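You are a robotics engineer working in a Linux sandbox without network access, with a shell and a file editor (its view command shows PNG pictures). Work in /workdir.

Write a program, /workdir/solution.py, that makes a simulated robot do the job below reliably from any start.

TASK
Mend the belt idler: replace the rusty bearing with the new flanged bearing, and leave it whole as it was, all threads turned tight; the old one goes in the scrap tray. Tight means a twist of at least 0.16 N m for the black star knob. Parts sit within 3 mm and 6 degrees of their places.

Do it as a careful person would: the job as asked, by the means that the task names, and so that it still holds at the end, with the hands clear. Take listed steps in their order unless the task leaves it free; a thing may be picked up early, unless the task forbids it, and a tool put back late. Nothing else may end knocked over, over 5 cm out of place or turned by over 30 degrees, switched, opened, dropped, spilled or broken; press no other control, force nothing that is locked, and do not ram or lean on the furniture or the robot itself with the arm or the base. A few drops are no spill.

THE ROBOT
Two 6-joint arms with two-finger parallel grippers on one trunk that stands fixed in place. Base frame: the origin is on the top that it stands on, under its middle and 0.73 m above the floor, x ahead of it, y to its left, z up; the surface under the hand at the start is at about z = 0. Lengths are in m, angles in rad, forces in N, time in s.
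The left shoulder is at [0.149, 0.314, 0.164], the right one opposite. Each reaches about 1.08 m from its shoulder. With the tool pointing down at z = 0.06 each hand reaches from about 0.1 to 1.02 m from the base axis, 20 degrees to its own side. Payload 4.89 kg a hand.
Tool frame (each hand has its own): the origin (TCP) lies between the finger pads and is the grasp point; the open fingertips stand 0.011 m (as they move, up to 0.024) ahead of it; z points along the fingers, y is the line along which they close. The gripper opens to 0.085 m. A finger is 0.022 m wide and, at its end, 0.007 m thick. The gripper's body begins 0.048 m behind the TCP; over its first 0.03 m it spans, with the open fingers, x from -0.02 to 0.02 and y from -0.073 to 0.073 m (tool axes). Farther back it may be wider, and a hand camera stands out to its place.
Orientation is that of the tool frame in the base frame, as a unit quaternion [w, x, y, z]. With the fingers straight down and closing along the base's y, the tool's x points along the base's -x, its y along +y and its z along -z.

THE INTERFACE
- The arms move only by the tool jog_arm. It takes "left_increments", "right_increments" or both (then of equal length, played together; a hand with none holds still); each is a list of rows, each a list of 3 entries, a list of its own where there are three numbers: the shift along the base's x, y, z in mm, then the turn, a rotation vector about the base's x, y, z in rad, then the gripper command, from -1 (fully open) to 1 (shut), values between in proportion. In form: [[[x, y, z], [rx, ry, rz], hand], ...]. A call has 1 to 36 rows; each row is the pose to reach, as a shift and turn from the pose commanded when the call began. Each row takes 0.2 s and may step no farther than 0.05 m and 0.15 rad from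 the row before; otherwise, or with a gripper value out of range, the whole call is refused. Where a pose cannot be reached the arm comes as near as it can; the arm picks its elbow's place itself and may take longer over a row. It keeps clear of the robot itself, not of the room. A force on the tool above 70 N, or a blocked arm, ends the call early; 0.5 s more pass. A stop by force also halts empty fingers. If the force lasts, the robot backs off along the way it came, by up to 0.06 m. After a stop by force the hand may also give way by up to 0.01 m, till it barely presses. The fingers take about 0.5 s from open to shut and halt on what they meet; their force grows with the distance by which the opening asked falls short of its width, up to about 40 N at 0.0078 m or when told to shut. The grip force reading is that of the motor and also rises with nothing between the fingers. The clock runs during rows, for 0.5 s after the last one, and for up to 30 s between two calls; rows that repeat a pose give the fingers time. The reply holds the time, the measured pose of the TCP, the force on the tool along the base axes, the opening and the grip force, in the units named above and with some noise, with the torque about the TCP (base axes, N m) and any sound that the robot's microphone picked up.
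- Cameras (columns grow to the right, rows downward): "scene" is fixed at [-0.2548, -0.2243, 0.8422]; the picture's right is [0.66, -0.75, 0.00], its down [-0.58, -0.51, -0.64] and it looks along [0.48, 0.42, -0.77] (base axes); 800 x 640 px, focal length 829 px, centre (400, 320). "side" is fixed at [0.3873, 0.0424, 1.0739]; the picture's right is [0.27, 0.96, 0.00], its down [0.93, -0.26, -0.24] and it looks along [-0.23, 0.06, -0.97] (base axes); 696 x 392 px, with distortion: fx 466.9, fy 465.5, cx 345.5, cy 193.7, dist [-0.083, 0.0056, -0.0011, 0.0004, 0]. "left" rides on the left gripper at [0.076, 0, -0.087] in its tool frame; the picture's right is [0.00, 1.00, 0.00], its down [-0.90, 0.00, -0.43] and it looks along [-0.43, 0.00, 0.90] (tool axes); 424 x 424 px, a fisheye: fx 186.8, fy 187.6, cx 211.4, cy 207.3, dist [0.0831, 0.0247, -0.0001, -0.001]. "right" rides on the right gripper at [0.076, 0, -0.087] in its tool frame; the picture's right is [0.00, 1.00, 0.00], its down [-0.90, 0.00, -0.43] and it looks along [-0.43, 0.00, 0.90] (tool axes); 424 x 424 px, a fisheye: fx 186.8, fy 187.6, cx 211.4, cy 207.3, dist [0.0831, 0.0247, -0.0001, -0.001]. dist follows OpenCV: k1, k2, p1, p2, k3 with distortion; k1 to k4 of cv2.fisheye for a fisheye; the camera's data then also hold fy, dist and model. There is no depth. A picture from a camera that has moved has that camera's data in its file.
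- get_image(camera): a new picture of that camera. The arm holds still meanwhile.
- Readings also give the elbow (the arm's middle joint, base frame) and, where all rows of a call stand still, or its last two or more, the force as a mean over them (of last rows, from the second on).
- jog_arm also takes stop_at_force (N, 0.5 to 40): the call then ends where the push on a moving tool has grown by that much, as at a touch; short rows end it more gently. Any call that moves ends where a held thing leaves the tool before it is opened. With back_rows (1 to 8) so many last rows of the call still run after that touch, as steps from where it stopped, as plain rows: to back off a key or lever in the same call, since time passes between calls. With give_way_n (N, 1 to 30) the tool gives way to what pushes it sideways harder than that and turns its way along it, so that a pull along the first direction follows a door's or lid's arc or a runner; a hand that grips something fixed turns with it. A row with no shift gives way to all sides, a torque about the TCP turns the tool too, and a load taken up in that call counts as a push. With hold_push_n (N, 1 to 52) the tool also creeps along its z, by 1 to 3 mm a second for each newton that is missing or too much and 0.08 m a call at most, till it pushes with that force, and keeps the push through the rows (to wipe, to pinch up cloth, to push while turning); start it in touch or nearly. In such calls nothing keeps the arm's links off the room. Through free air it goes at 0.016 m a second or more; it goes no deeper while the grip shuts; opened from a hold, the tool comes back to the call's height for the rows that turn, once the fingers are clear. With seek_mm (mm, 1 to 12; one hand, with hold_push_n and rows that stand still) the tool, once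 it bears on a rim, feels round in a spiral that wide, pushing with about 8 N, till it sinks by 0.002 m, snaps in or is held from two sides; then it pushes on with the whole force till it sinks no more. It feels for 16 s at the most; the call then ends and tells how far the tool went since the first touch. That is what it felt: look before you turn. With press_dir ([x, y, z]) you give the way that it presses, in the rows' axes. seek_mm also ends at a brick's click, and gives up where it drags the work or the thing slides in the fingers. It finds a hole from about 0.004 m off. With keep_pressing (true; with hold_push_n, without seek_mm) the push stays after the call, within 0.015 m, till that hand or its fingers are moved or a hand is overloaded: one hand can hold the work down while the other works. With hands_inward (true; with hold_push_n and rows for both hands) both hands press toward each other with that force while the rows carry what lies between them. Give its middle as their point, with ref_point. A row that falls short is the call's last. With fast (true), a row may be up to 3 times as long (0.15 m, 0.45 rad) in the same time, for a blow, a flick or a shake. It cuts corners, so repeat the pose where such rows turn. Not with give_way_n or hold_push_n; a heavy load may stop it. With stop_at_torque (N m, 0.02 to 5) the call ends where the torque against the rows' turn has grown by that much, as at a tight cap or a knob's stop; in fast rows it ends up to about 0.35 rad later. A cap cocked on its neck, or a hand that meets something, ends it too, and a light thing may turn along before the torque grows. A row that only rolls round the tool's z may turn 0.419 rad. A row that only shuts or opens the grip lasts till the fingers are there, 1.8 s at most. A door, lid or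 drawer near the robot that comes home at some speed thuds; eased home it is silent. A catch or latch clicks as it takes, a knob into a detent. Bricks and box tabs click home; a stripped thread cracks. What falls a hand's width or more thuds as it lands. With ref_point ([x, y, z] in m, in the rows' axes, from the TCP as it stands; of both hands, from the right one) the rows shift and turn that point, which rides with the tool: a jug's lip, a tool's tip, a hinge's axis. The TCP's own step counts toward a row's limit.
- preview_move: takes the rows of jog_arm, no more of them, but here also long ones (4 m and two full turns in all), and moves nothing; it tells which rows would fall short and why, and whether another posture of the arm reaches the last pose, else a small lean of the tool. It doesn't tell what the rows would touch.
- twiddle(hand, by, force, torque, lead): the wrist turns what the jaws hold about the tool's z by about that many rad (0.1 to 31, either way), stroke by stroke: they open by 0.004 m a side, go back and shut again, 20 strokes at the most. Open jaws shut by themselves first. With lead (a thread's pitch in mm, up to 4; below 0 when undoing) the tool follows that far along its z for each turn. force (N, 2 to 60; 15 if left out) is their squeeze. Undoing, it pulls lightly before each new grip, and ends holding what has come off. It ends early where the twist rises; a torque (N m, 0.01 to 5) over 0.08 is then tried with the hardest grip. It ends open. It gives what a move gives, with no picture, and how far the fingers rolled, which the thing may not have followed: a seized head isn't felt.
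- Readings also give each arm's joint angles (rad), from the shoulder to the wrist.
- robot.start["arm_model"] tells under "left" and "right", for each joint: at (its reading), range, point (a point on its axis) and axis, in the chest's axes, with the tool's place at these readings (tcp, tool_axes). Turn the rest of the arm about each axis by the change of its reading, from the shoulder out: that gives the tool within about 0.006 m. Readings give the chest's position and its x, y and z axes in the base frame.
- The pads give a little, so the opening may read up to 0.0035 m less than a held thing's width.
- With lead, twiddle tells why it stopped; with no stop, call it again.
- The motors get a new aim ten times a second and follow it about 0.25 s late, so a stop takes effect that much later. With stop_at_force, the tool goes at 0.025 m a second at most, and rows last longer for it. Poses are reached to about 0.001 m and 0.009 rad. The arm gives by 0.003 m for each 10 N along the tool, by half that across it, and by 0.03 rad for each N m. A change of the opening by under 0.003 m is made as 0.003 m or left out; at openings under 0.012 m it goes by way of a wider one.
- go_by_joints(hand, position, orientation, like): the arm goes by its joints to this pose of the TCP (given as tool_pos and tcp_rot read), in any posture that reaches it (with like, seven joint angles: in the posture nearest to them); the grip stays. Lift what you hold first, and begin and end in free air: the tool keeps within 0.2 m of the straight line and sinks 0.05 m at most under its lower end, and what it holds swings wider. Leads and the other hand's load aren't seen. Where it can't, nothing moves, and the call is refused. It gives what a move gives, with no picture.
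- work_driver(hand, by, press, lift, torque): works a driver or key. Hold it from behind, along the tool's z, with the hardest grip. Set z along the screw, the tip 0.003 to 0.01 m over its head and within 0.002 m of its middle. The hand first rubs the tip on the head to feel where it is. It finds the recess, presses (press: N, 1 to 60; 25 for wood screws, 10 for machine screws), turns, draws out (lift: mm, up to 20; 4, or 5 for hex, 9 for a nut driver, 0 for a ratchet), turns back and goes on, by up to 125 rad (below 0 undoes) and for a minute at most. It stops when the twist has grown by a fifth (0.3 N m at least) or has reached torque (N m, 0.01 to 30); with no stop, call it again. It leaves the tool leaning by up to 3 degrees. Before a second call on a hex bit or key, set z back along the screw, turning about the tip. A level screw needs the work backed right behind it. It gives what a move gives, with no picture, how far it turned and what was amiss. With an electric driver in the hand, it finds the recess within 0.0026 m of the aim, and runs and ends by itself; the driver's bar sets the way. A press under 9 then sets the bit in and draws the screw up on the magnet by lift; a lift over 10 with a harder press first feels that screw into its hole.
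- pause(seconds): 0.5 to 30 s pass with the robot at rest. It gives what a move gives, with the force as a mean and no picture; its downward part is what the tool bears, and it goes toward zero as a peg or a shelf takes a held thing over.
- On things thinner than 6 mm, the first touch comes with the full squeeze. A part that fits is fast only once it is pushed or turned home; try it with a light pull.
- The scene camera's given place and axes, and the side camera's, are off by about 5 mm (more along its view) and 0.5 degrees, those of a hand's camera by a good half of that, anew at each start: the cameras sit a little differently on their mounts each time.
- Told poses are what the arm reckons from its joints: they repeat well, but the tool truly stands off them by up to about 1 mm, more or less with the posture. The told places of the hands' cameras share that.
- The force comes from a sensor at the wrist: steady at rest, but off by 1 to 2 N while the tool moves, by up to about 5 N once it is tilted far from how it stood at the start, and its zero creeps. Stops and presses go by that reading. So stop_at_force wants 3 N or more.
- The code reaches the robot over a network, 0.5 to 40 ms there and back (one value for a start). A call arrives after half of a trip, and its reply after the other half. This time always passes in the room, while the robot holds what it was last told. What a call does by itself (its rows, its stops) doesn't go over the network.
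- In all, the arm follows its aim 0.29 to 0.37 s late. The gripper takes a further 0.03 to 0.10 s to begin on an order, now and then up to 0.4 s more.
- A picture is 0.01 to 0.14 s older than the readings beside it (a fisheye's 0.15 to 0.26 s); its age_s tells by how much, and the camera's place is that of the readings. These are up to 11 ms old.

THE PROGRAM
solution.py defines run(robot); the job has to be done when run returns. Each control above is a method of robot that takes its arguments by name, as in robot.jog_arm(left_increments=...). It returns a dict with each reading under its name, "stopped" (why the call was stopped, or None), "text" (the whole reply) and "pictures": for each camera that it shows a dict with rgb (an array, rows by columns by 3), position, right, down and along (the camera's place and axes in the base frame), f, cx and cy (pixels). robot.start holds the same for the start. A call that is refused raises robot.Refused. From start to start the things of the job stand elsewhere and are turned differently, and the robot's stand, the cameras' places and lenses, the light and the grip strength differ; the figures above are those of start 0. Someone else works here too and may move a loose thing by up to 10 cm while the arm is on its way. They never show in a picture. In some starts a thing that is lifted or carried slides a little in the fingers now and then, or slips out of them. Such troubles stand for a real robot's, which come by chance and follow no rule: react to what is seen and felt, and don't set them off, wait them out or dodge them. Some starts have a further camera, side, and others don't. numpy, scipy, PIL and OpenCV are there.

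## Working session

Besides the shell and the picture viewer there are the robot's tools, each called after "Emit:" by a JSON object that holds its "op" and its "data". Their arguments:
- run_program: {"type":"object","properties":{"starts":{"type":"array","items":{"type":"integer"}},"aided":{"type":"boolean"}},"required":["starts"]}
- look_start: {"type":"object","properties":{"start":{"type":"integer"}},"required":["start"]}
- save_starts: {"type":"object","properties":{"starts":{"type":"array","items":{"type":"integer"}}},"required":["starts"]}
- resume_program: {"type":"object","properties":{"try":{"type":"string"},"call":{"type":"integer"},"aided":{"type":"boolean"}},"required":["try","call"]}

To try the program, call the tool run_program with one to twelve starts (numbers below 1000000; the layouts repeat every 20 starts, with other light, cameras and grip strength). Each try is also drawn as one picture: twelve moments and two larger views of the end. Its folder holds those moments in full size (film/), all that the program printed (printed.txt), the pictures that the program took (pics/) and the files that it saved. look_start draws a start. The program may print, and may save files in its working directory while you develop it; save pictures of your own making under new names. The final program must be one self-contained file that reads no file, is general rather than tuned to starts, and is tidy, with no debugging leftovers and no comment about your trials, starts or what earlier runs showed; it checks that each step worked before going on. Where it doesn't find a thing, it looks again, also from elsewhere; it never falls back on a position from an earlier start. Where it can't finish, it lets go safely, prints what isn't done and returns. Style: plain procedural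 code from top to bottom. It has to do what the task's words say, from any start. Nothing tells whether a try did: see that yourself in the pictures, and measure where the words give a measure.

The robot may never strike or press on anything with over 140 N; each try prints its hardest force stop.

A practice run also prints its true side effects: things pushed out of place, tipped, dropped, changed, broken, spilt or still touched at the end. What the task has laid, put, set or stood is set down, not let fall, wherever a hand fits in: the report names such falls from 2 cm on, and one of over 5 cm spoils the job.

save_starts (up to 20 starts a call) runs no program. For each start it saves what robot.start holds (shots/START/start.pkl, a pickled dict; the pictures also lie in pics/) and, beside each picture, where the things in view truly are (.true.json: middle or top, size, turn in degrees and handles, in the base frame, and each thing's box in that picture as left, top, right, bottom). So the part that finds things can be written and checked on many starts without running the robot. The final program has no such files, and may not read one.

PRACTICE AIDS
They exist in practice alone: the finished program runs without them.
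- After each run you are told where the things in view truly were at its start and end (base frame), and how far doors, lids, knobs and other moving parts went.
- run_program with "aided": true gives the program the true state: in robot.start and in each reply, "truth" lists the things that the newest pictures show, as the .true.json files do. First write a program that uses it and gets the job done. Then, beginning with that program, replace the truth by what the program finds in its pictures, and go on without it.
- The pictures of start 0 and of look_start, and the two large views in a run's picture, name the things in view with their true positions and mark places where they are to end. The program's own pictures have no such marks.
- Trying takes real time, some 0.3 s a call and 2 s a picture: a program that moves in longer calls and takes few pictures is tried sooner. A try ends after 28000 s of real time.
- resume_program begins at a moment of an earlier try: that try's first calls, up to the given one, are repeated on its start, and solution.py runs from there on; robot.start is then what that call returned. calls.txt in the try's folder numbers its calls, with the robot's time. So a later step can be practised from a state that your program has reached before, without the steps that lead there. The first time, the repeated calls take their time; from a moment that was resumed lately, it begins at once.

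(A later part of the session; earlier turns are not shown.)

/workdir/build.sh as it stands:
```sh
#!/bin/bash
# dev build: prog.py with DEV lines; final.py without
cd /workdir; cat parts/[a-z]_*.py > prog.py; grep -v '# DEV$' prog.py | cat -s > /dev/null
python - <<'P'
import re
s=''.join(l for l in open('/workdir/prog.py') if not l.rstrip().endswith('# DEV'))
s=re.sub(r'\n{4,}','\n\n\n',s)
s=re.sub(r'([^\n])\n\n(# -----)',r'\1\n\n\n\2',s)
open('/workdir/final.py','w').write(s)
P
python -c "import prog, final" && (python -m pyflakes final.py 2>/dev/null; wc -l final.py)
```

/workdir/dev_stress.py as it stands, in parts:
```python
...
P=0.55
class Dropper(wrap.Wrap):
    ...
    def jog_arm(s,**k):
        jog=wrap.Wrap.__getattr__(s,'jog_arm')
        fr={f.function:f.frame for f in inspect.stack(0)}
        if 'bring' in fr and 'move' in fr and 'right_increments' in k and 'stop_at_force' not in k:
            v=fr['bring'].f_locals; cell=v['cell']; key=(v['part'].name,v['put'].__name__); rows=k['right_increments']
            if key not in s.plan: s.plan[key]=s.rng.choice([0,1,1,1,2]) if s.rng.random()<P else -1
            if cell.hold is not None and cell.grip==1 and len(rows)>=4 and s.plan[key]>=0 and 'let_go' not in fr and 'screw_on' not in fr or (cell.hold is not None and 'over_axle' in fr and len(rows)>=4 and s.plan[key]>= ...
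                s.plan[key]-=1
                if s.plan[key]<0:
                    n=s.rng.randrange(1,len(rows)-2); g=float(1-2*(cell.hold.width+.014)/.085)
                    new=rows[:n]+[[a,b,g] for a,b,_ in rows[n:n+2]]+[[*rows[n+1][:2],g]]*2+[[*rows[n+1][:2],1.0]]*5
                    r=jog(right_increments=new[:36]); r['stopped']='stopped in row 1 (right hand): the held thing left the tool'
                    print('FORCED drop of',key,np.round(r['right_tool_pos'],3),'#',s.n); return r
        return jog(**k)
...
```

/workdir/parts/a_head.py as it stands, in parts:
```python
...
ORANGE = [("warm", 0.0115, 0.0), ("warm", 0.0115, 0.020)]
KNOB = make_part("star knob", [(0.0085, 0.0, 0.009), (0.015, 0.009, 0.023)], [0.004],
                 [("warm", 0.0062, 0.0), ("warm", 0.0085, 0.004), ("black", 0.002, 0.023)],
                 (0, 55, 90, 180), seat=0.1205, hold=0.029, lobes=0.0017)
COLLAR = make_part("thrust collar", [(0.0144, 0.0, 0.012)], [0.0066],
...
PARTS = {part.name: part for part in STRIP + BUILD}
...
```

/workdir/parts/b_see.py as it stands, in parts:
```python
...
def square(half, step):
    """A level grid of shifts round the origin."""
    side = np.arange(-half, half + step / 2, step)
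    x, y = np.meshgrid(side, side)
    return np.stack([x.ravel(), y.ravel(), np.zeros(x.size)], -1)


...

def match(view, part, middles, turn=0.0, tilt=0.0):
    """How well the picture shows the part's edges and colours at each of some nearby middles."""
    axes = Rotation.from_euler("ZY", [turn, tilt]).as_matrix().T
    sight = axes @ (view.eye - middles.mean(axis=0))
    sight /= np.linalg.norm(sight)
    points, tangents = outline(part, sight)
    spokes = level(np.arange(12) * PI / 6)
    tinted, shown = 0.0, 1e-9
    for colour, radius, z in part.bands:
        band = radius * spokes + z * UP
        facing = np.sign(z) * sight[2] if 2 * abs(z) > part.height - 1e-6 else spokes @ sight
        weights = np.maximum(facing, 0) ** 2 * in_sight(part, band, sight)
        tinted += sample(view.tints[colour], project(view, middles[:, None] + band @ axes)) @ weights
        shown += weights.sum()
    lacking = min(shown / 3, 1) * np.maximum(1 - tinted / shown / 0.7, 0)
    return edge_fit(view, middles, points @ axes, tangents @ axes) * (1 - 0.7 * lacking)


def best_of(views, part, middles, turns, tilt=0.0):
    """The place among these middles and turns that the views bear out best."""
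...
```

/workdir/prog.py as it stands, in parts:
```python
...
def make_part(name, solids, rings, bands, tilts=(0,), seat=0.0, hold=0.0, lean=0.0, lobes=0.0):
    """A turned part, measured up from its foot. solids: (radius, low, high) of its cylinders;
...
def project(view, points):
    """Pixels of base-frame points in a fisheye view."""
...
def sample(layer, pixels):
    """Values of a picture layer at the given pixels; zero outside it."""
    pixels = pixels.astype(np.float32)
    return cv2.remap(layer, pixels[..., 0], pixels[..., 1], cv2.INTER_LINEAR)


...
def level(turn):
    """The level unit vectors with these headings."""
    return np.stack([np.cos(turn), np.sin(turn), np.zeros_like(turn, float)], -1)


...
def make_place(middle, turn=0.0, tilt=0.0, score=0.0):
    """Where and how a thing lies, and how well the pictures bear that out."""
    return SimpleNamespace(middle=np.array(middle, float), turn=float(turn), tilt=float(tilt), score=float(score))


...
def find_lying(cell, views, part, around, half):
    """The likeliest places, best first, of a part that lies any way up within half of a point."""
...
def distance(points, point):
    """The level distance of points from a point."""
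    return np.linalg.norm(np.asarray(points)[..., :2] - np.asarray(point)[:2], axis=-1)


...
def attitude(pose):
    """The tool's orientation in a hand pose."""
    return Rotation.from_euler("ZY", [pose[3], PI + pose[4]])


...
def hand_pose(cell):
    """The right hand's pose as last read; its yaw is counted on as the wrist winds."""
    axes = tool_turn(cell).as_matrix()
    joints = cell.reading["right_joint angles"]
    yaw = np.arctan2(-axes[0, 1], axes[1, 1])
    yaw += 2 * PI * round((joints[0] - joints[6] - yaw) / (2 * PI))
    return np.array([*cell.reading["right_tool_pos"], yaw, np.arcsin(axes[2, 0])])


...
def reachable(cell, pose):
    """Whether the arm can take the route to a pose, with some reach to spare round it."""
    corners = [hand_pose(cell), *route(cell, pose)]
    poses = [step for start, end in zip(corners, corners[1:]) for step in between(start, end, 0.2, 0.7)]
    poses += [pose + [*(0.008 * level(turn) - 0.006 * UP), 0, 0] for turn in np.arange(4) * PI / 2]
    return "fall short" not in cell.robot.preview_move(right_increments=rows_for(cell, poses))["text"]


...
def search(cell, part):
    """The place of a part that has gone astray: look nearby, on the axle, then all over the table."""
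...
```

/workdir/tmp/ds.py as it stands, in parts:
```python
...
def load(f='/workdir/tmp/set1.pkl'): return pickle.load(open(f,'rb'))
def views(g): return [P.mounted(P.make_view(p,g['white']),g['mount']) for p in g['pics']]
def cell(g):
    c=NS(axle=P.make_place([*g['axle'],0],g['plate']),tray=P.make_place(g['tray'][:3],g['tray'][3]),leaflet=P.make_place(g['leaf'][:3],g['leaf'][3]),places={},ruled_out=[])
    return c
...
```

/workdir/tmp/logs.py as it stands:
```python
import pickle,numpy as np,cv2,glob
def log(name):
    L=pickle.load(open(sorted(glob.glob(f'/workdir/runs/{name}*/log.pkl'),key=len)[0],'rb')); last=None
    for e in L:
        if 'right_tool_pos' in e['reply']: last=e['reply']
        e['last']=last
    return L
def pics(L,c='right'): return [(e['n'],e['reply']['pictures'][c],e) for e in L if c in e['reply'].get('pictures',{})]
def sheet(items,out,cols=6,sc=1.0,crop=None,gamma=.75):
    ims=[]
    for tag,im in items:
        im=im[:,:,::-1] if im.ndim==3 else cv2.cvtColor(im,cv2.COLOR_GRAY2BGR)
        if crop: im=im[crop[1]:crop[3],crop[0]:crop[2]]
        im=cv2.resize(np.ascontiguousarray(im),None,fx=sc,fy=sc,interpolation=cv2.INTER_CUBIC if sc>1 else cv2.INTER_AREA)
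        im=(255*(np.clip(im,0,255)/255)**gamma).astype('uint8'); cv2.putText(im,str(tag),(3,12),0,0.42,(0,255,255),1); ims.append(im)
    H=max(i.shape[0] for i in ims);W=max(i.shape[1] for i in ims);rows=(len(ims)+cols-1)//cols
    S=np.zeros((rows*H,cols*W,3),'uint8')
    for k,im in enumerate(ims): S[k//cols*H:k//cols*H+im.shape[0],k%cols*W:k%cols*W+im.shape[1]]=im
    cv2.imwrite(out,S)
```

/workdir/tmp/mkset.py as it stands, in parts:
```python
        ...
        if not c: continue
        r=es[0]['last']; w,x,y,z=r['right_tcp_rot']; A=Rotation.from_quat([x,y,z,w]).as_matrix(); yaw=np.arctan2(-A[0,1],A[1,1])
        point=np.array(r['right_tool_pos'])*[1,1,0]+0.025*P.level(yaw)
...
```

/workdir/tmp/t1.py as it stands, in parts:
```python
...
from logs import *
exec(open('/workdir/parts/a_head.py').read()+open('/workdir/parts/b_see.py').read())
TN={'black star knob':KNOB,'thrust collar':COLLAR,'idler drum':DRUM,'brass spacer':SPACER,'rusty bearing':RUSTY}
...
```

View /workdir/tmp/s.png

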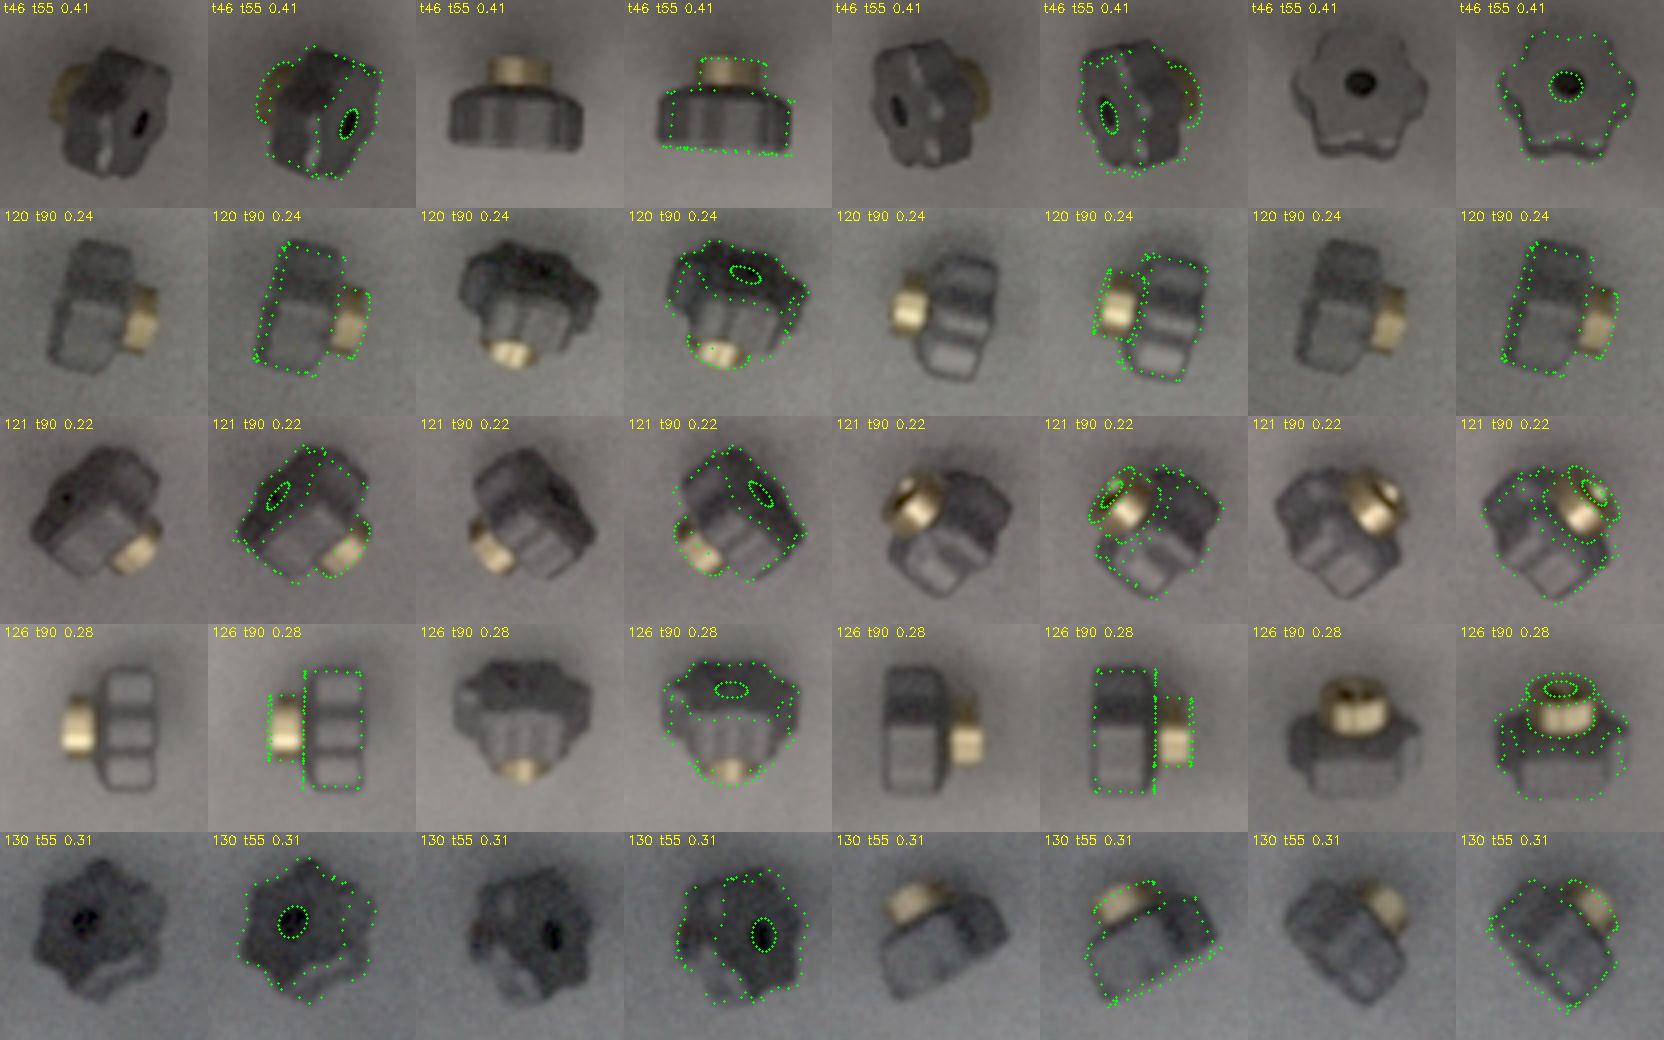

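```bash
cd /workdir && cat > tmp/b1.py <<'E'
import sys;sys.path.insert(0,'/workdir/tmp')
from ds import *
import time
mode=sys.argv[1]
def edge_fit(view, middles, points, tangents):
    middle = middles.mean(axis=0)
    run = P.project(view, middle + points + 0.001 * tangents) - P.project(view, middle + points)
    slant = np.exp(2j * np.arctan2(run[:, 1], run[:, 0]))
    edges = P.sample(view.edges, 2 * P.project(view, middles[:, None] + points) + 0.5)
    support = -(edges[..., 0] * slant.real + edges[..., 1] * slant.imag)
    w=np.hypot(*run.T) if 'w' in mode else np.ones(len(run)); w=w/w.sum()
    return support@w - K*abs(support @ (w*(slant - slant@w)))
K=float(sys.argv[2])
if mode!='base': P.edge_fit=edge_fit
G=[g for g in load() if g['kind']=='inspect']; res=[]
t0=time.time()
for g in G:
    part=P.PARTS[g['part']]; pl=P.find_lying(cell(g),views(g),part,g['point'],.02)
    if not pl: continue
    res.append((g['run'],g['n'],g['part'],g['true'],len(g['pics']),pl))
pickle.dump(res,open(f'/workdir/tmp/b1_{mode}{K}.pkl','wb')); print(time.time()-t0)
E
cat > tmp/b1s.py <<'E'
import sys;sys.path.insert(0,'/workdir/tmp')
from ds import *
import collections
for f in sys.argv[1:]:
    R=pickle.load(open(f,'rb')); D=collections.defaultdict(list); print(f)
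    for run,n,part,t,c,pl in R:
        if t:
            tt=t['tilt'] if part!='upper bearing' else 180-t['tilt']
            if len(P.PARTS[part].solids)==1 and tt>135: tt=0
            bad=abs(np.degrees(pl[0].tilt)-tt)>10 or P.distance(pl[0].middle,t['centre'])>.005
            D[part,round(tt/10)*10].append(f"{pl[0].score:.2f}"+'!'*int(bad))
        else: D[part,-1].append(f"{pl[0].score:.2f}")
    for k in sorted(D): print('  ',k,*(sorted(D[k])[::-1][:8] if k[1]<0 else sorted(D[k])[:6]))
E
export OMP_NUM_THREADS=1; (python tmp/b1.py base 0 & python tmp/b1.py w 1; wait); python tmp/b1s.py tmp/b1_base0.0.pkl tmp/b1_w1.0.pkl
```

```text
100.98268151283264
102.69541478157043
tmp/b1_base0.0.pkl
   ('drum', -1) 0.67 0.65 0.47 0.35 0.19 0.17 0.17 0.17
   ('drum', 0) 0.57
   ('drum', 90) 0.30 0.47 0.48
   ('new bearing', -1) 0.20 0.19 0.18 0.18 0.18 0.18 0.18 0.17
   ('new bearing', 0) 0.60 0.61 0.63 0.64 0.66 0.66
   ('new bearing', 90) 0.35 0.35 0.37
   ('new bearing', 180) 0.66 0.67
   ('rusty bearing', -1) 0.46 0.09
   ('rusty bearing', 0) 0.52 0.53 0.56
   ('rusty bearing', 180) 0.67 0.70
   ('spacer', -1) 0.77 0.65 0.56 0.54 0.51 0.48 0.24 0.22
   ('spacer', 0) 0.62 0.63 0.64 0.70 0.77 0.79
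   ('spacer', 90) 0.30 0.31 0.32 0.33 0.37 0.42
   ('star knob', -1) 0.32 0.32 0.11 0.11 0.10 0.10 0.08 0.08
   ('star knob', 0) 0.49 0.59
   ('star knob', 60) 0.31 0.32 0.34 0.41
   ('star knob', 90) 0.22 0.22 0.22 0.23 0.24 0.29
   ('star knob', 180) 0.49 0.50 0.50 0.51 0.57 0.66
   ('thrust collar', -1) 0.12 0.11 0.09 0.08
   ('thrust collar', 0) 0.61 0.62 0.63 0.63 0.66 0.68
   ('upper bearing', -1) 0.31 0.18 0.16 0.13 0.12 0.12 0.12 0.11
   ('upper bearing', 0) 0.51 0.53 0.55 0.57 0.59 0.66
   ('upper bearing', 50) 0.42
   ('upper bearing', 90) 0.11! 0.31
   ('upper bearing', 180) 0.66 0.68
tmp/b1_w1.0.pkl
   ('drum', -1) 0.65 0.64 0.47 0.13 0.13 0.13 0.12 0.12
   ('drum', 0) 0.56
   ('drum', 90) 0.25 0.47 0.50
   ('new bearing', -1) 0.15 0.13 0.12 0.10 0.10 0.10 0.09 0.09
   ('new bearing', 0) 0.57 0.58 0.60 0.61 0.63 0.63
   ('new bearing', 90) 0.17! 0.34 0.36
   ('new bearing', 180) 0.62 0.65
   ('rusty bearing', -1) 0.42 0.05
   ('rusty bearing', 0) 0.48 0.50 0.53
   ('rusty bearing', 180) 0.66 0.69
   ('spacer', -1) 0.73 0.64 0.54 0.48 0.46 0.45 0.17 0.17
   ('spacer', 0) 0.60 0.61 0.62 0.69 0.76 0.76
   ('spacer', 90) 0.21 0.22 0.24 0.25 0.25 0.29
   ('star knob', -1) 0.29 0.29 0.06 0.06 0.06 0.05 0.05 0.05
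   ('star knob', 0) 0.45 0.54
   ('star knob', 60) 0.28 0.29 0.32 0.35
   ('star knob', 90) 0.23 0.23 0.24 0.24 0.26 0.26
   ('star knob', 180) 0.46 0.47 0.48 0.49 0.52 0.63
   ('thrust collar', -1) 0.10 0.08 0.07 0.05
   ('thrust collar', 0) 0.59 0.60 0.60 0.62 0.64 0.66
   ('upper bearing', -1) 0.11 0.11 0.09 0.08 0.07 0.07 0.06 0.06
   ('upper bearing', 0) 0.49 0.50 0.50 0.53 0.55 0.62
   ('upper bearing', 50) 0.40
   ('upper bearing', 90) 0.09! 0.32
   ('upper bearing', 180) 0.65 0.66
```

```bash
cd /workdir && python - <<'E'
import re
s=open('parts/b_see.py').read()
old=s[s.index('def edge_fit('):s.index('def match(')]
new='''def edge_fit(view, middles, points, tangents):
    """How well the picture's edges follow an outline that is set on each of some nearby middles.
    Support that is all of one slant, as from a straight edge nearby, counts for little."""
    middle = middles.mean(axis=0)
    run = project(view, middle + points + 0.001 * tangents) - project(view, middle + points)
    slants, shares = np.exp(2j * np.arctan2(run[:, 1], run[:, 0])), np.hypot(*run.T) / np.hypot(*run.T).sum()
    edges = sample(view.edges, 2 * project(view, middles[:, None] + points) + 0.5)
    support = -(edges[..., 0] * slants.real + edges[..., 1] * slants.imag) * shares
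    return support.sum(axis=1) - abs(support @ (slants - slants @ shares))


'''
open('parts/b_see.py','w').write(s.replace(old,new))
E
./build.sh; cat > tmp/k1.py <<'E'
import sys;sys.path.insert(0,'/workdir/tmp')
from ds import *
R={(r[0],r[1]):r for r in pickle.load(open('/workdir/tmp/b1_w1.0.pkl','rb'))}
print([(r[0],r[1],np.round(r[5][0].middle,3).tolist(),round(np.degrees(r[5][0].tilt)),round(r[5][0].score,2)) for r in R.values() if r[2]=='spacer' and not r[3] and r[5][0].score<.3])
G=[g for g in load() if g['kind']=='inspect' and g['part']=='star knob' and R.get((g['run'],g['n'])) and R[g['run'],g['n']][5][0].score>.2]
seen=set();S=[]
for g in G:
    pl=R[g['run'],g['n']][5][0]; k=(g['run'],tuple(np.round(pl.middle,2)))
    if k not in seen: seen.add(k); S.append((views(g),pl))
del G
def ev(rb=.0085,hb=.009,hs=.009,r=.015,lobes=.0017,top=.023,black=True,zb=.004):
    K=P.make_part("k",[(rb,0,hb),(r,hs,top)],[.004],[("warm",.0058,0.),("warm",rb,zb)]+[("black",.002,top)]*black,(0,55,90,180),lobes=lobes)
    D={}
    for V,pl in S:
        for step in (.0007,.0003):
            pl=P.best_of(V,K,pl.middle+step*np.vstack([P.square(2,1)+z*P.UP for z in(-1,0,1)]),pl.turn+step*np.array([-70,0,70]),pl.tilt)
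        D.setdefault(round(np.degrees(pl.tilt)),[]).append(pl.score)
    return {k:round(np.mean(v),3) for k,v in sorted(D.items())}
print(ev())
for kw in (dict(rb=.0075),dict(rb=.007),dict(hb=.006),dict(hb=.007),dict(hs=.010),dict(hs=.011),dict(r=.0145),dict(r=.0155),dict(lobes=.0012),dict(black=False),dict(rb=.0075,hb=.0065,hs=.010,zb=.003),dict(rb=.0078,hb=.0065,hs=.010,zb=.003,black=False)):
    print(kw,ev(**kw))
E
export OMP_NUM_THREADS=1; python tmp/k1.py
```

```text
1055 final.py
[('019_start131', 1248, [0.17, -0.11, 0.013], 90, np.float64(0.17)), ('019_start131', 1278, [0.165, -0.104, 0.013], 90, np.float64(0.17)), ('019_start131', 1302, [0.165, -0.111, 0.013], 90, np.float64(0.17))]
{0: np.float64(0.412), 55: np.float64(0.319), 90: np.float64(0.269), 180: np.float64(0.491)}
{'rb': 0.0075} {0: np.float64(0.412), 55: np.float64(0.318), 90: np.float64(0.265), 180: np.float64(0.441)}
{'rb': 0.007} {0: np.float64(0.412), 55: np.float64(0.317), 90: np.float64(0.256), 180: np.float64(0.424)}
{'hb': 0.006} {0: np.float64(0.412), 55: np.float64(0.336), 90: np.float64(0.258), 180: np.float64(0.534)}
{'hb': 0.007} {0: np.float64(0.412), 55: np.float64(0.335), 90: np.float64(0.279), 180: np.float64(0.525)}
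{'hs': 0.01} {0: np.float64(0.409), 55: np.float64(0.318), 90: np.float64(0.265), 180: np.float64(0.498)}
{'hs': 0.011} {0: np.float64(0.403), 55: np.float64(0.322), 90: np.float64(0.261), 180: np.float64(0.502)}
{'r': 0.0145} {0: np.float64(0.405), 55: np.float64(0.307), 90: np.float64(0.261), 180: np.float64(0.478)}
{'r': 0.0155} {0: np.float64(0.419), 55: np.float64(0.34), 90: np.float64(0.274), 180: np.float64(0.508)}
{'lobes': 0.0012} {0: np.float64(0.433), 55: np.float64(0.327), 90: np.float64(0.282), 180: np.float64(0.492)}
{'black': False} {0: np.float64(0.412), 55: np.float64(0.319), 90: np.float64(0.269), 180: np.float64(0.491)}
{'rb': 0.0075, 'hb': 0.0065, 'hs': 0.01, 'zb': 0.003} {0: np.float64(0.414), 55: np.float64(0.341), 90: np.float64(0.259), 180: np.float64(0.468)}
{'rb': 0.0078, 'hb': 0.0065, 'hs': 0.01, 'zb': 0.003, 'black': False} {0: np.float64(0.414), 55: np.float64(0.341), 90: np.float64(0.264), 180: np.float64(0.487)}
```

```bash
cd /workdir && sed -i 's/\[(0.0085, 0.0, 0.009), (0.015, 0.009, 0.023)\]/[(0.0085, 0.0, 0.007), (0.015, 0.009, 0.023)]/; s/lobes=0.0017/lobes=0.0014/' parts/a_head.py && ./build.sh && cat > tmp/b2.py <<'E'
import sys;sys.path.insert(0,'/workdir/tmp')
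from ds import *
import time
h=int(sys.argv[1])
G=[g for g in load() if g['kind']=='stand']
G=[g for i,g in enumerate(G) if g['true'] or i%5==0][h::2]; t0=time.time()
for g in G:
    part=P.PARTS[g['part']]; c=cell(g)
    for t in g['truth']:
        for nm,tn in (('star knob','black star knob'),('thrust collar','thrust collar'),('upper bearing','flanged bearing'),('drum','idler drum'),('spacer','brass spacer'),('rusty bearing','rusty bearing')):
            if t['name']==tn and t is not g['true'] and (nm!=g['part'] or tn=='flanged bearing' ) and not (g['true'] and P.distance(t['centre'],g['true']['centre'])<.02): c.places[nm if nm!=g['part'] else 'new bearing']=P.make_place(t['centre'])
    pl=P.find_lying(c,views(g),part,g['point'],.12)
    if not pl: continue
    t=g['true']; hit=[p for p in pl if t and P.distance(p.middle,t['centre'])<.015]; oth=[p for p in pl if p not in hit] if 0 else [p for p in pl if not any(p is q for q in hit)]
    print(g['run'][-3:],g['n'],g['part'][:6],len(g['pics']),t['tilt'] if t else '-',f"{hit[0].score:.2f}" if hit else 'MISS' if t else '',f"other {oth[0].score:.2f} {np.round(oth[0].middle[:2],2)}" if oth else '',flush=True)
print(time.time()-t0,len(G))
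E
export OMP_NUM_THREADS=1; (python tmp/b2.py 0 > tmp/b2a.txt & python tmp/b2.py 1 > tmp/b2b.txt; wait); cat tmp/b2a.txt tmp/b2b.txt | awk '$5=="-"{f=f" "$3":"$7; next} $6=="MISS"||$6<0.4||$8>0.25{print} END{print f}'
```

```text
1055 final.py
t46 283 star k 2 55 0.37 other 0.10 [0.28 0.19]
t60 324 upper  1 180 0.65 other 0.27 [0.23 0.26]
109 167 new be 2 0 0.68 other 0.15 [0.24 0.2 ]
116 174 new be 2 0 0.71 
120 66 star k 2 -  other 0.11 [0.21 0.12]
120 219 star k 1 90 0.25 other 0.14 [ 0.43 -0.26]
120 276 star k 2 -  other 0.06 [0.44 0.06]
121 114 star k 1 55 0.39 other 0.14 [0.19 0.12]
121 308 spacer 1 90 0.21 other 0.32 [ 0.19 -0.12]
121 382 spacer 2 90 0.18 other 0.19 [ 0.19 -0.12]
121 1058 star k 1 -  other 0.29 [ 0.18 -0.06]
121 1266 star k 2 90 0.29 other 0.10 [ 0.36 -0.26]
121 1378 star k 2 -  other 0.06 [ 0.2  -0.31]
124 222 rusty  1 180 0.73 other 0.26 [ 0.21 -0.16]
124 638 upper  2 0 MISS other 0.13 [ 0.59 -0.04]
126 152 star k 1 90 0.31 other 0.11 [ 0.28 -0.32]
127 237 new be 1 0 0.60 other 0.29 [0.21 0.02]
131 214 upper  2 90 0.12 other 0.11 [ 0.54 -0.2 ]
131 530 new be 2 -  other 0.17 [0.26 0.15]
131 858 new be 1 90 0.17 other 0.25 [ 0.48 -0.21]
135 446 new be 1 -  other 0.26 [0.24 0.14]
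135 717 new be 2 0 0.58 
136 108 star k 2 180 0.58 other 0.11 [ 0.18 -0.3 ]
136 334 drum 1 89 0.51 other 0.43 [ 0.23 -0.05]
139 333 drum 1 180 0.78 other 0.38 [ 0.51 -0.19]
96.56474161148071 47
t47 192 spacer 1 0 0.71 other 0.28 [0.15 0.07]
114 176 new be 2 0 0.69 other 0.12 [0.22 0.  ]
116 225 new be 1 180 0.67 other 0.25 [ 0.12 -0.15]
120 133 star k 1 180 0.53 other 0.12 [0.4  0.31]
120 248 star k 2 90 0.18 other 0.12 [ 0.42 -0.24]
120 357 star k 1 -  other 0.13 [0.24 0.25]
121 225 upper  1 180 0.67 other 0.30 [0.19 0.16]
121 343 spacer 2 90 0.20 other 0.21 [ 0.19 -0.11]
121 419 spacer 1 90 0.27 other 0.35 [ 0.19 -0.11]
121 728 drum 2 89 0.29 other 0.11 [ 0.2  -0.09]
121 1117 star k 1 180 0.63 other 0.12 [ 0.36 -0.26]
121 1234 star k 2 90 0.25 other 0.12 [ 0.58 -0.22]
121 1306 star k 2 -  other 0.11 [0.6  0.04]
124 340 spacer 2 90 0.32 other 0.09 [ 0.19 -0.04]
126 59 star k 2 180 0.52 other 0.09 [0.28 0.19]
126 181 star k 2 90 0.34 other 0.07 [ 0.41 -0.23]
127 284 new be 2 0 0.49 other 0.18 [0.2  0.03]
130 58 star k 2 55 0.29 other 0.39 [0.32 0.14]
131 222 upper  1 90 0.22 other 0.22 [ 0.6  -0.51]
131 726 new be 2 180 0.70 other 0.14 [ 0.49 -0.  ]
131 895 new be 2 90 0.16 other 0.14 [ 0.36 -0.29]
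135 362 spacer 1 0 0.70 other 0.58 [0.34 0.1 ]
135 681 new be 1 -  other 0.26 [-0.02  0.1 ]
136 851 star k 2 -  other 0.08 [ 0.15 -0.12]
88.00346302986145 47
 rusty:0.51 drum:0.66 spacer:0.17 spacer:0.03 drum:0.09 spacer:0.28 spacer:0.04 drum:0.12 spacer:0.13 spacer:0.61 drum:0.19 upper:0.23 spacer:0.49 drum:0.16 spacer:0.39 drum:0.19 spacer:0.03 drum:0.17 drum:0.13
```

```bash
cd /workdir && python - <<'E'
import sys;sys.path.insert(0,'tmp')
from logs import *
import collections,re,prog as P
from scipy.spatial.transform import Rotation
c=collections.Counter(); ex={}; err=[]
for d in glob.glob('runs/019*'):
    for e in log(d.split('/')[-1]):
        r=e['reply']
        if e['call']=='preview_move' and 'fall short' in r['text']:
            t=re.search(r'\(row \d+: ([^;]*)',r['text']); k=(e['where'].split('>')[-2],re.sub(r'\(.*','',t.group(1))[:70] if t else r['text'][:60]); c[k]+=1
            p=np.array(e['last']['right_tool_pos'])+np.array(e['args']['right_increments'][-1][0])/1000
            w,x,y,z=e['last']['right_tcp_rot']; A=(Rotation.from_rotvec(e['args']['right_increments'][-1][1])*Rotation.from_quat([x,y,z,w])).as_matrix()
            ex.setdefault(k,collections.Counter())[(round(p[0],1),round(p[1],1),round(np.arctan2(-A[0,1],A[1,1]),1))]+=1
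        if e['call']=='jog_arm' and e['n']%5==0:
            from types import SimpleNamespace as NS
            pose=P.hand_pose(NS(reading=r)); tool=P.attitude(pose); wr=pose[:3]+tool.apply([0,0,-.242]); x,y,_=wr-P.ARM_BASE
            aside=P.level(np.arctan2(y,x)-np.arcsin(.134/max(np.hypot(x,y),.134))-np.pi/2); link=np.cross(aside,tool.apply(P.UP)); end=wr-.1*link/np.linalg.norm(link)+.127*aside
            s=np.linalg.norm(end-P.ARM_BASE-.164*P.UP); q=r['right_joint angles'][3]; err.append((s-np.sqrt(.425**2+.392**2+2*.425*.392*np.cos(q)),q,r['right_joint angles'][5]))
for k,v in c.most_common(8): print(v,k,[(tuple(map(float,a)),b) for a,b in ex[k].most_common(6)])
err=np.array(err); print(np.percentile(err[:,0],[0,1,50,99,100]),np.percentile(err[:,1],[0,1,5,50,100]),np.percentile(err[:,2],[0,1,99,100]))
E
```

```text
283 ('choose', 'joint 3 at its end ') [((0.4, 0.4, 0.8), 11), ((0.4, 0.4, 0.5), 9), ((0.4, 0.4, 1.3), 9), ((0.4, 0.4, 2.1), 9), ((0.6, 0.4, 2.4), 9), ((0.6, 0.4, -2.6), 9)]
264 ('views_of', 'joint 6 at its end ') [((0.3, -0.0, 1.6), 12), ((0.3, 0.2, 1.6), 12), ((0.1, -0.2, 1.6), 10), ((0.3, 0.4, 1.6), 10), ((0.5, -0.3, 3.1), 9), ((0.3, 0.0, -1.6), 8)]
103 ('views_of', "the arm would meet the robot's body") [((0.1, -0.4, -1.6), 13), ((0.1, -0.4, 1.6), 13), ((0.2, -0.3, -0.0), 10), ((0.2, -0.3, 1.6), 8), ((0.5, 0.4, -1.6), 7), ((0.0, -0.0, -1.6), 6)]
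71 ('views_of', 'joint 3 at its end ') [((0.5, 0.4, 1.6), 16), ((0.5, 0.4, -1.6), 13), ((0.4, 0.4, -1.6), 8), ((0.4, 0.4, 1.6), 5), ((0.3, 0.4, -1.6), 5), ((0.6, 0.4, -1.6), 4)]
52 ('choose', "the arm would meet the robot's body") [((0.3, 0.4, 2.9), 5), ((0.3, 0.4, 2.6), 4), ((0.4, 0.4, 2.9), 4), ((0.3, 0.4, 3.1), 3), ((0.2, -0.3, 0.5), 3), ((0.3, 0.4, 2.4), 2)]
44 ('choose', 'joint 6 at its end ') [((0.2, -0.3, -2.6), 6), ((0.3, -0.0, -1.0), 3), ((0.2, -0.1, 2.3), 2), ((0.3, -0.2, -1.9), 2), ((0.4, -0.2, -0.3), 1), ((0.4, -0.2, -0.5), 1)]
25 ('views_of', 'the arm would meet the other arm') [((0.1, 0.4, 1.6), 9), ((0.1, 0.4, -1.6), 9), ((0.1, 0.3, -1.6), 4), ((0.1, 0.3, -0.0), 3)]
12 ('choose', 'the arm is stretched') [((0.4, 0.4, 1.0), 2), ((0.4, 0.4, 1.8), 2), ((0.4, 0.4, 1.6), 1), ((0.5, 0.4, 1.0), 1), ((0.5, 0.4, 1.3), 1), ((0.5, 0.4, 1.6), 1)]
[-3.11734403e-03 -1.56029308e-03  3.61607781e-05  1.59003957e-03
  2.16456235e-03] [0.211  0.6814 1.119  1.901  2.71  ] [0.684  1.0688 2.0922 2.608 ]
```

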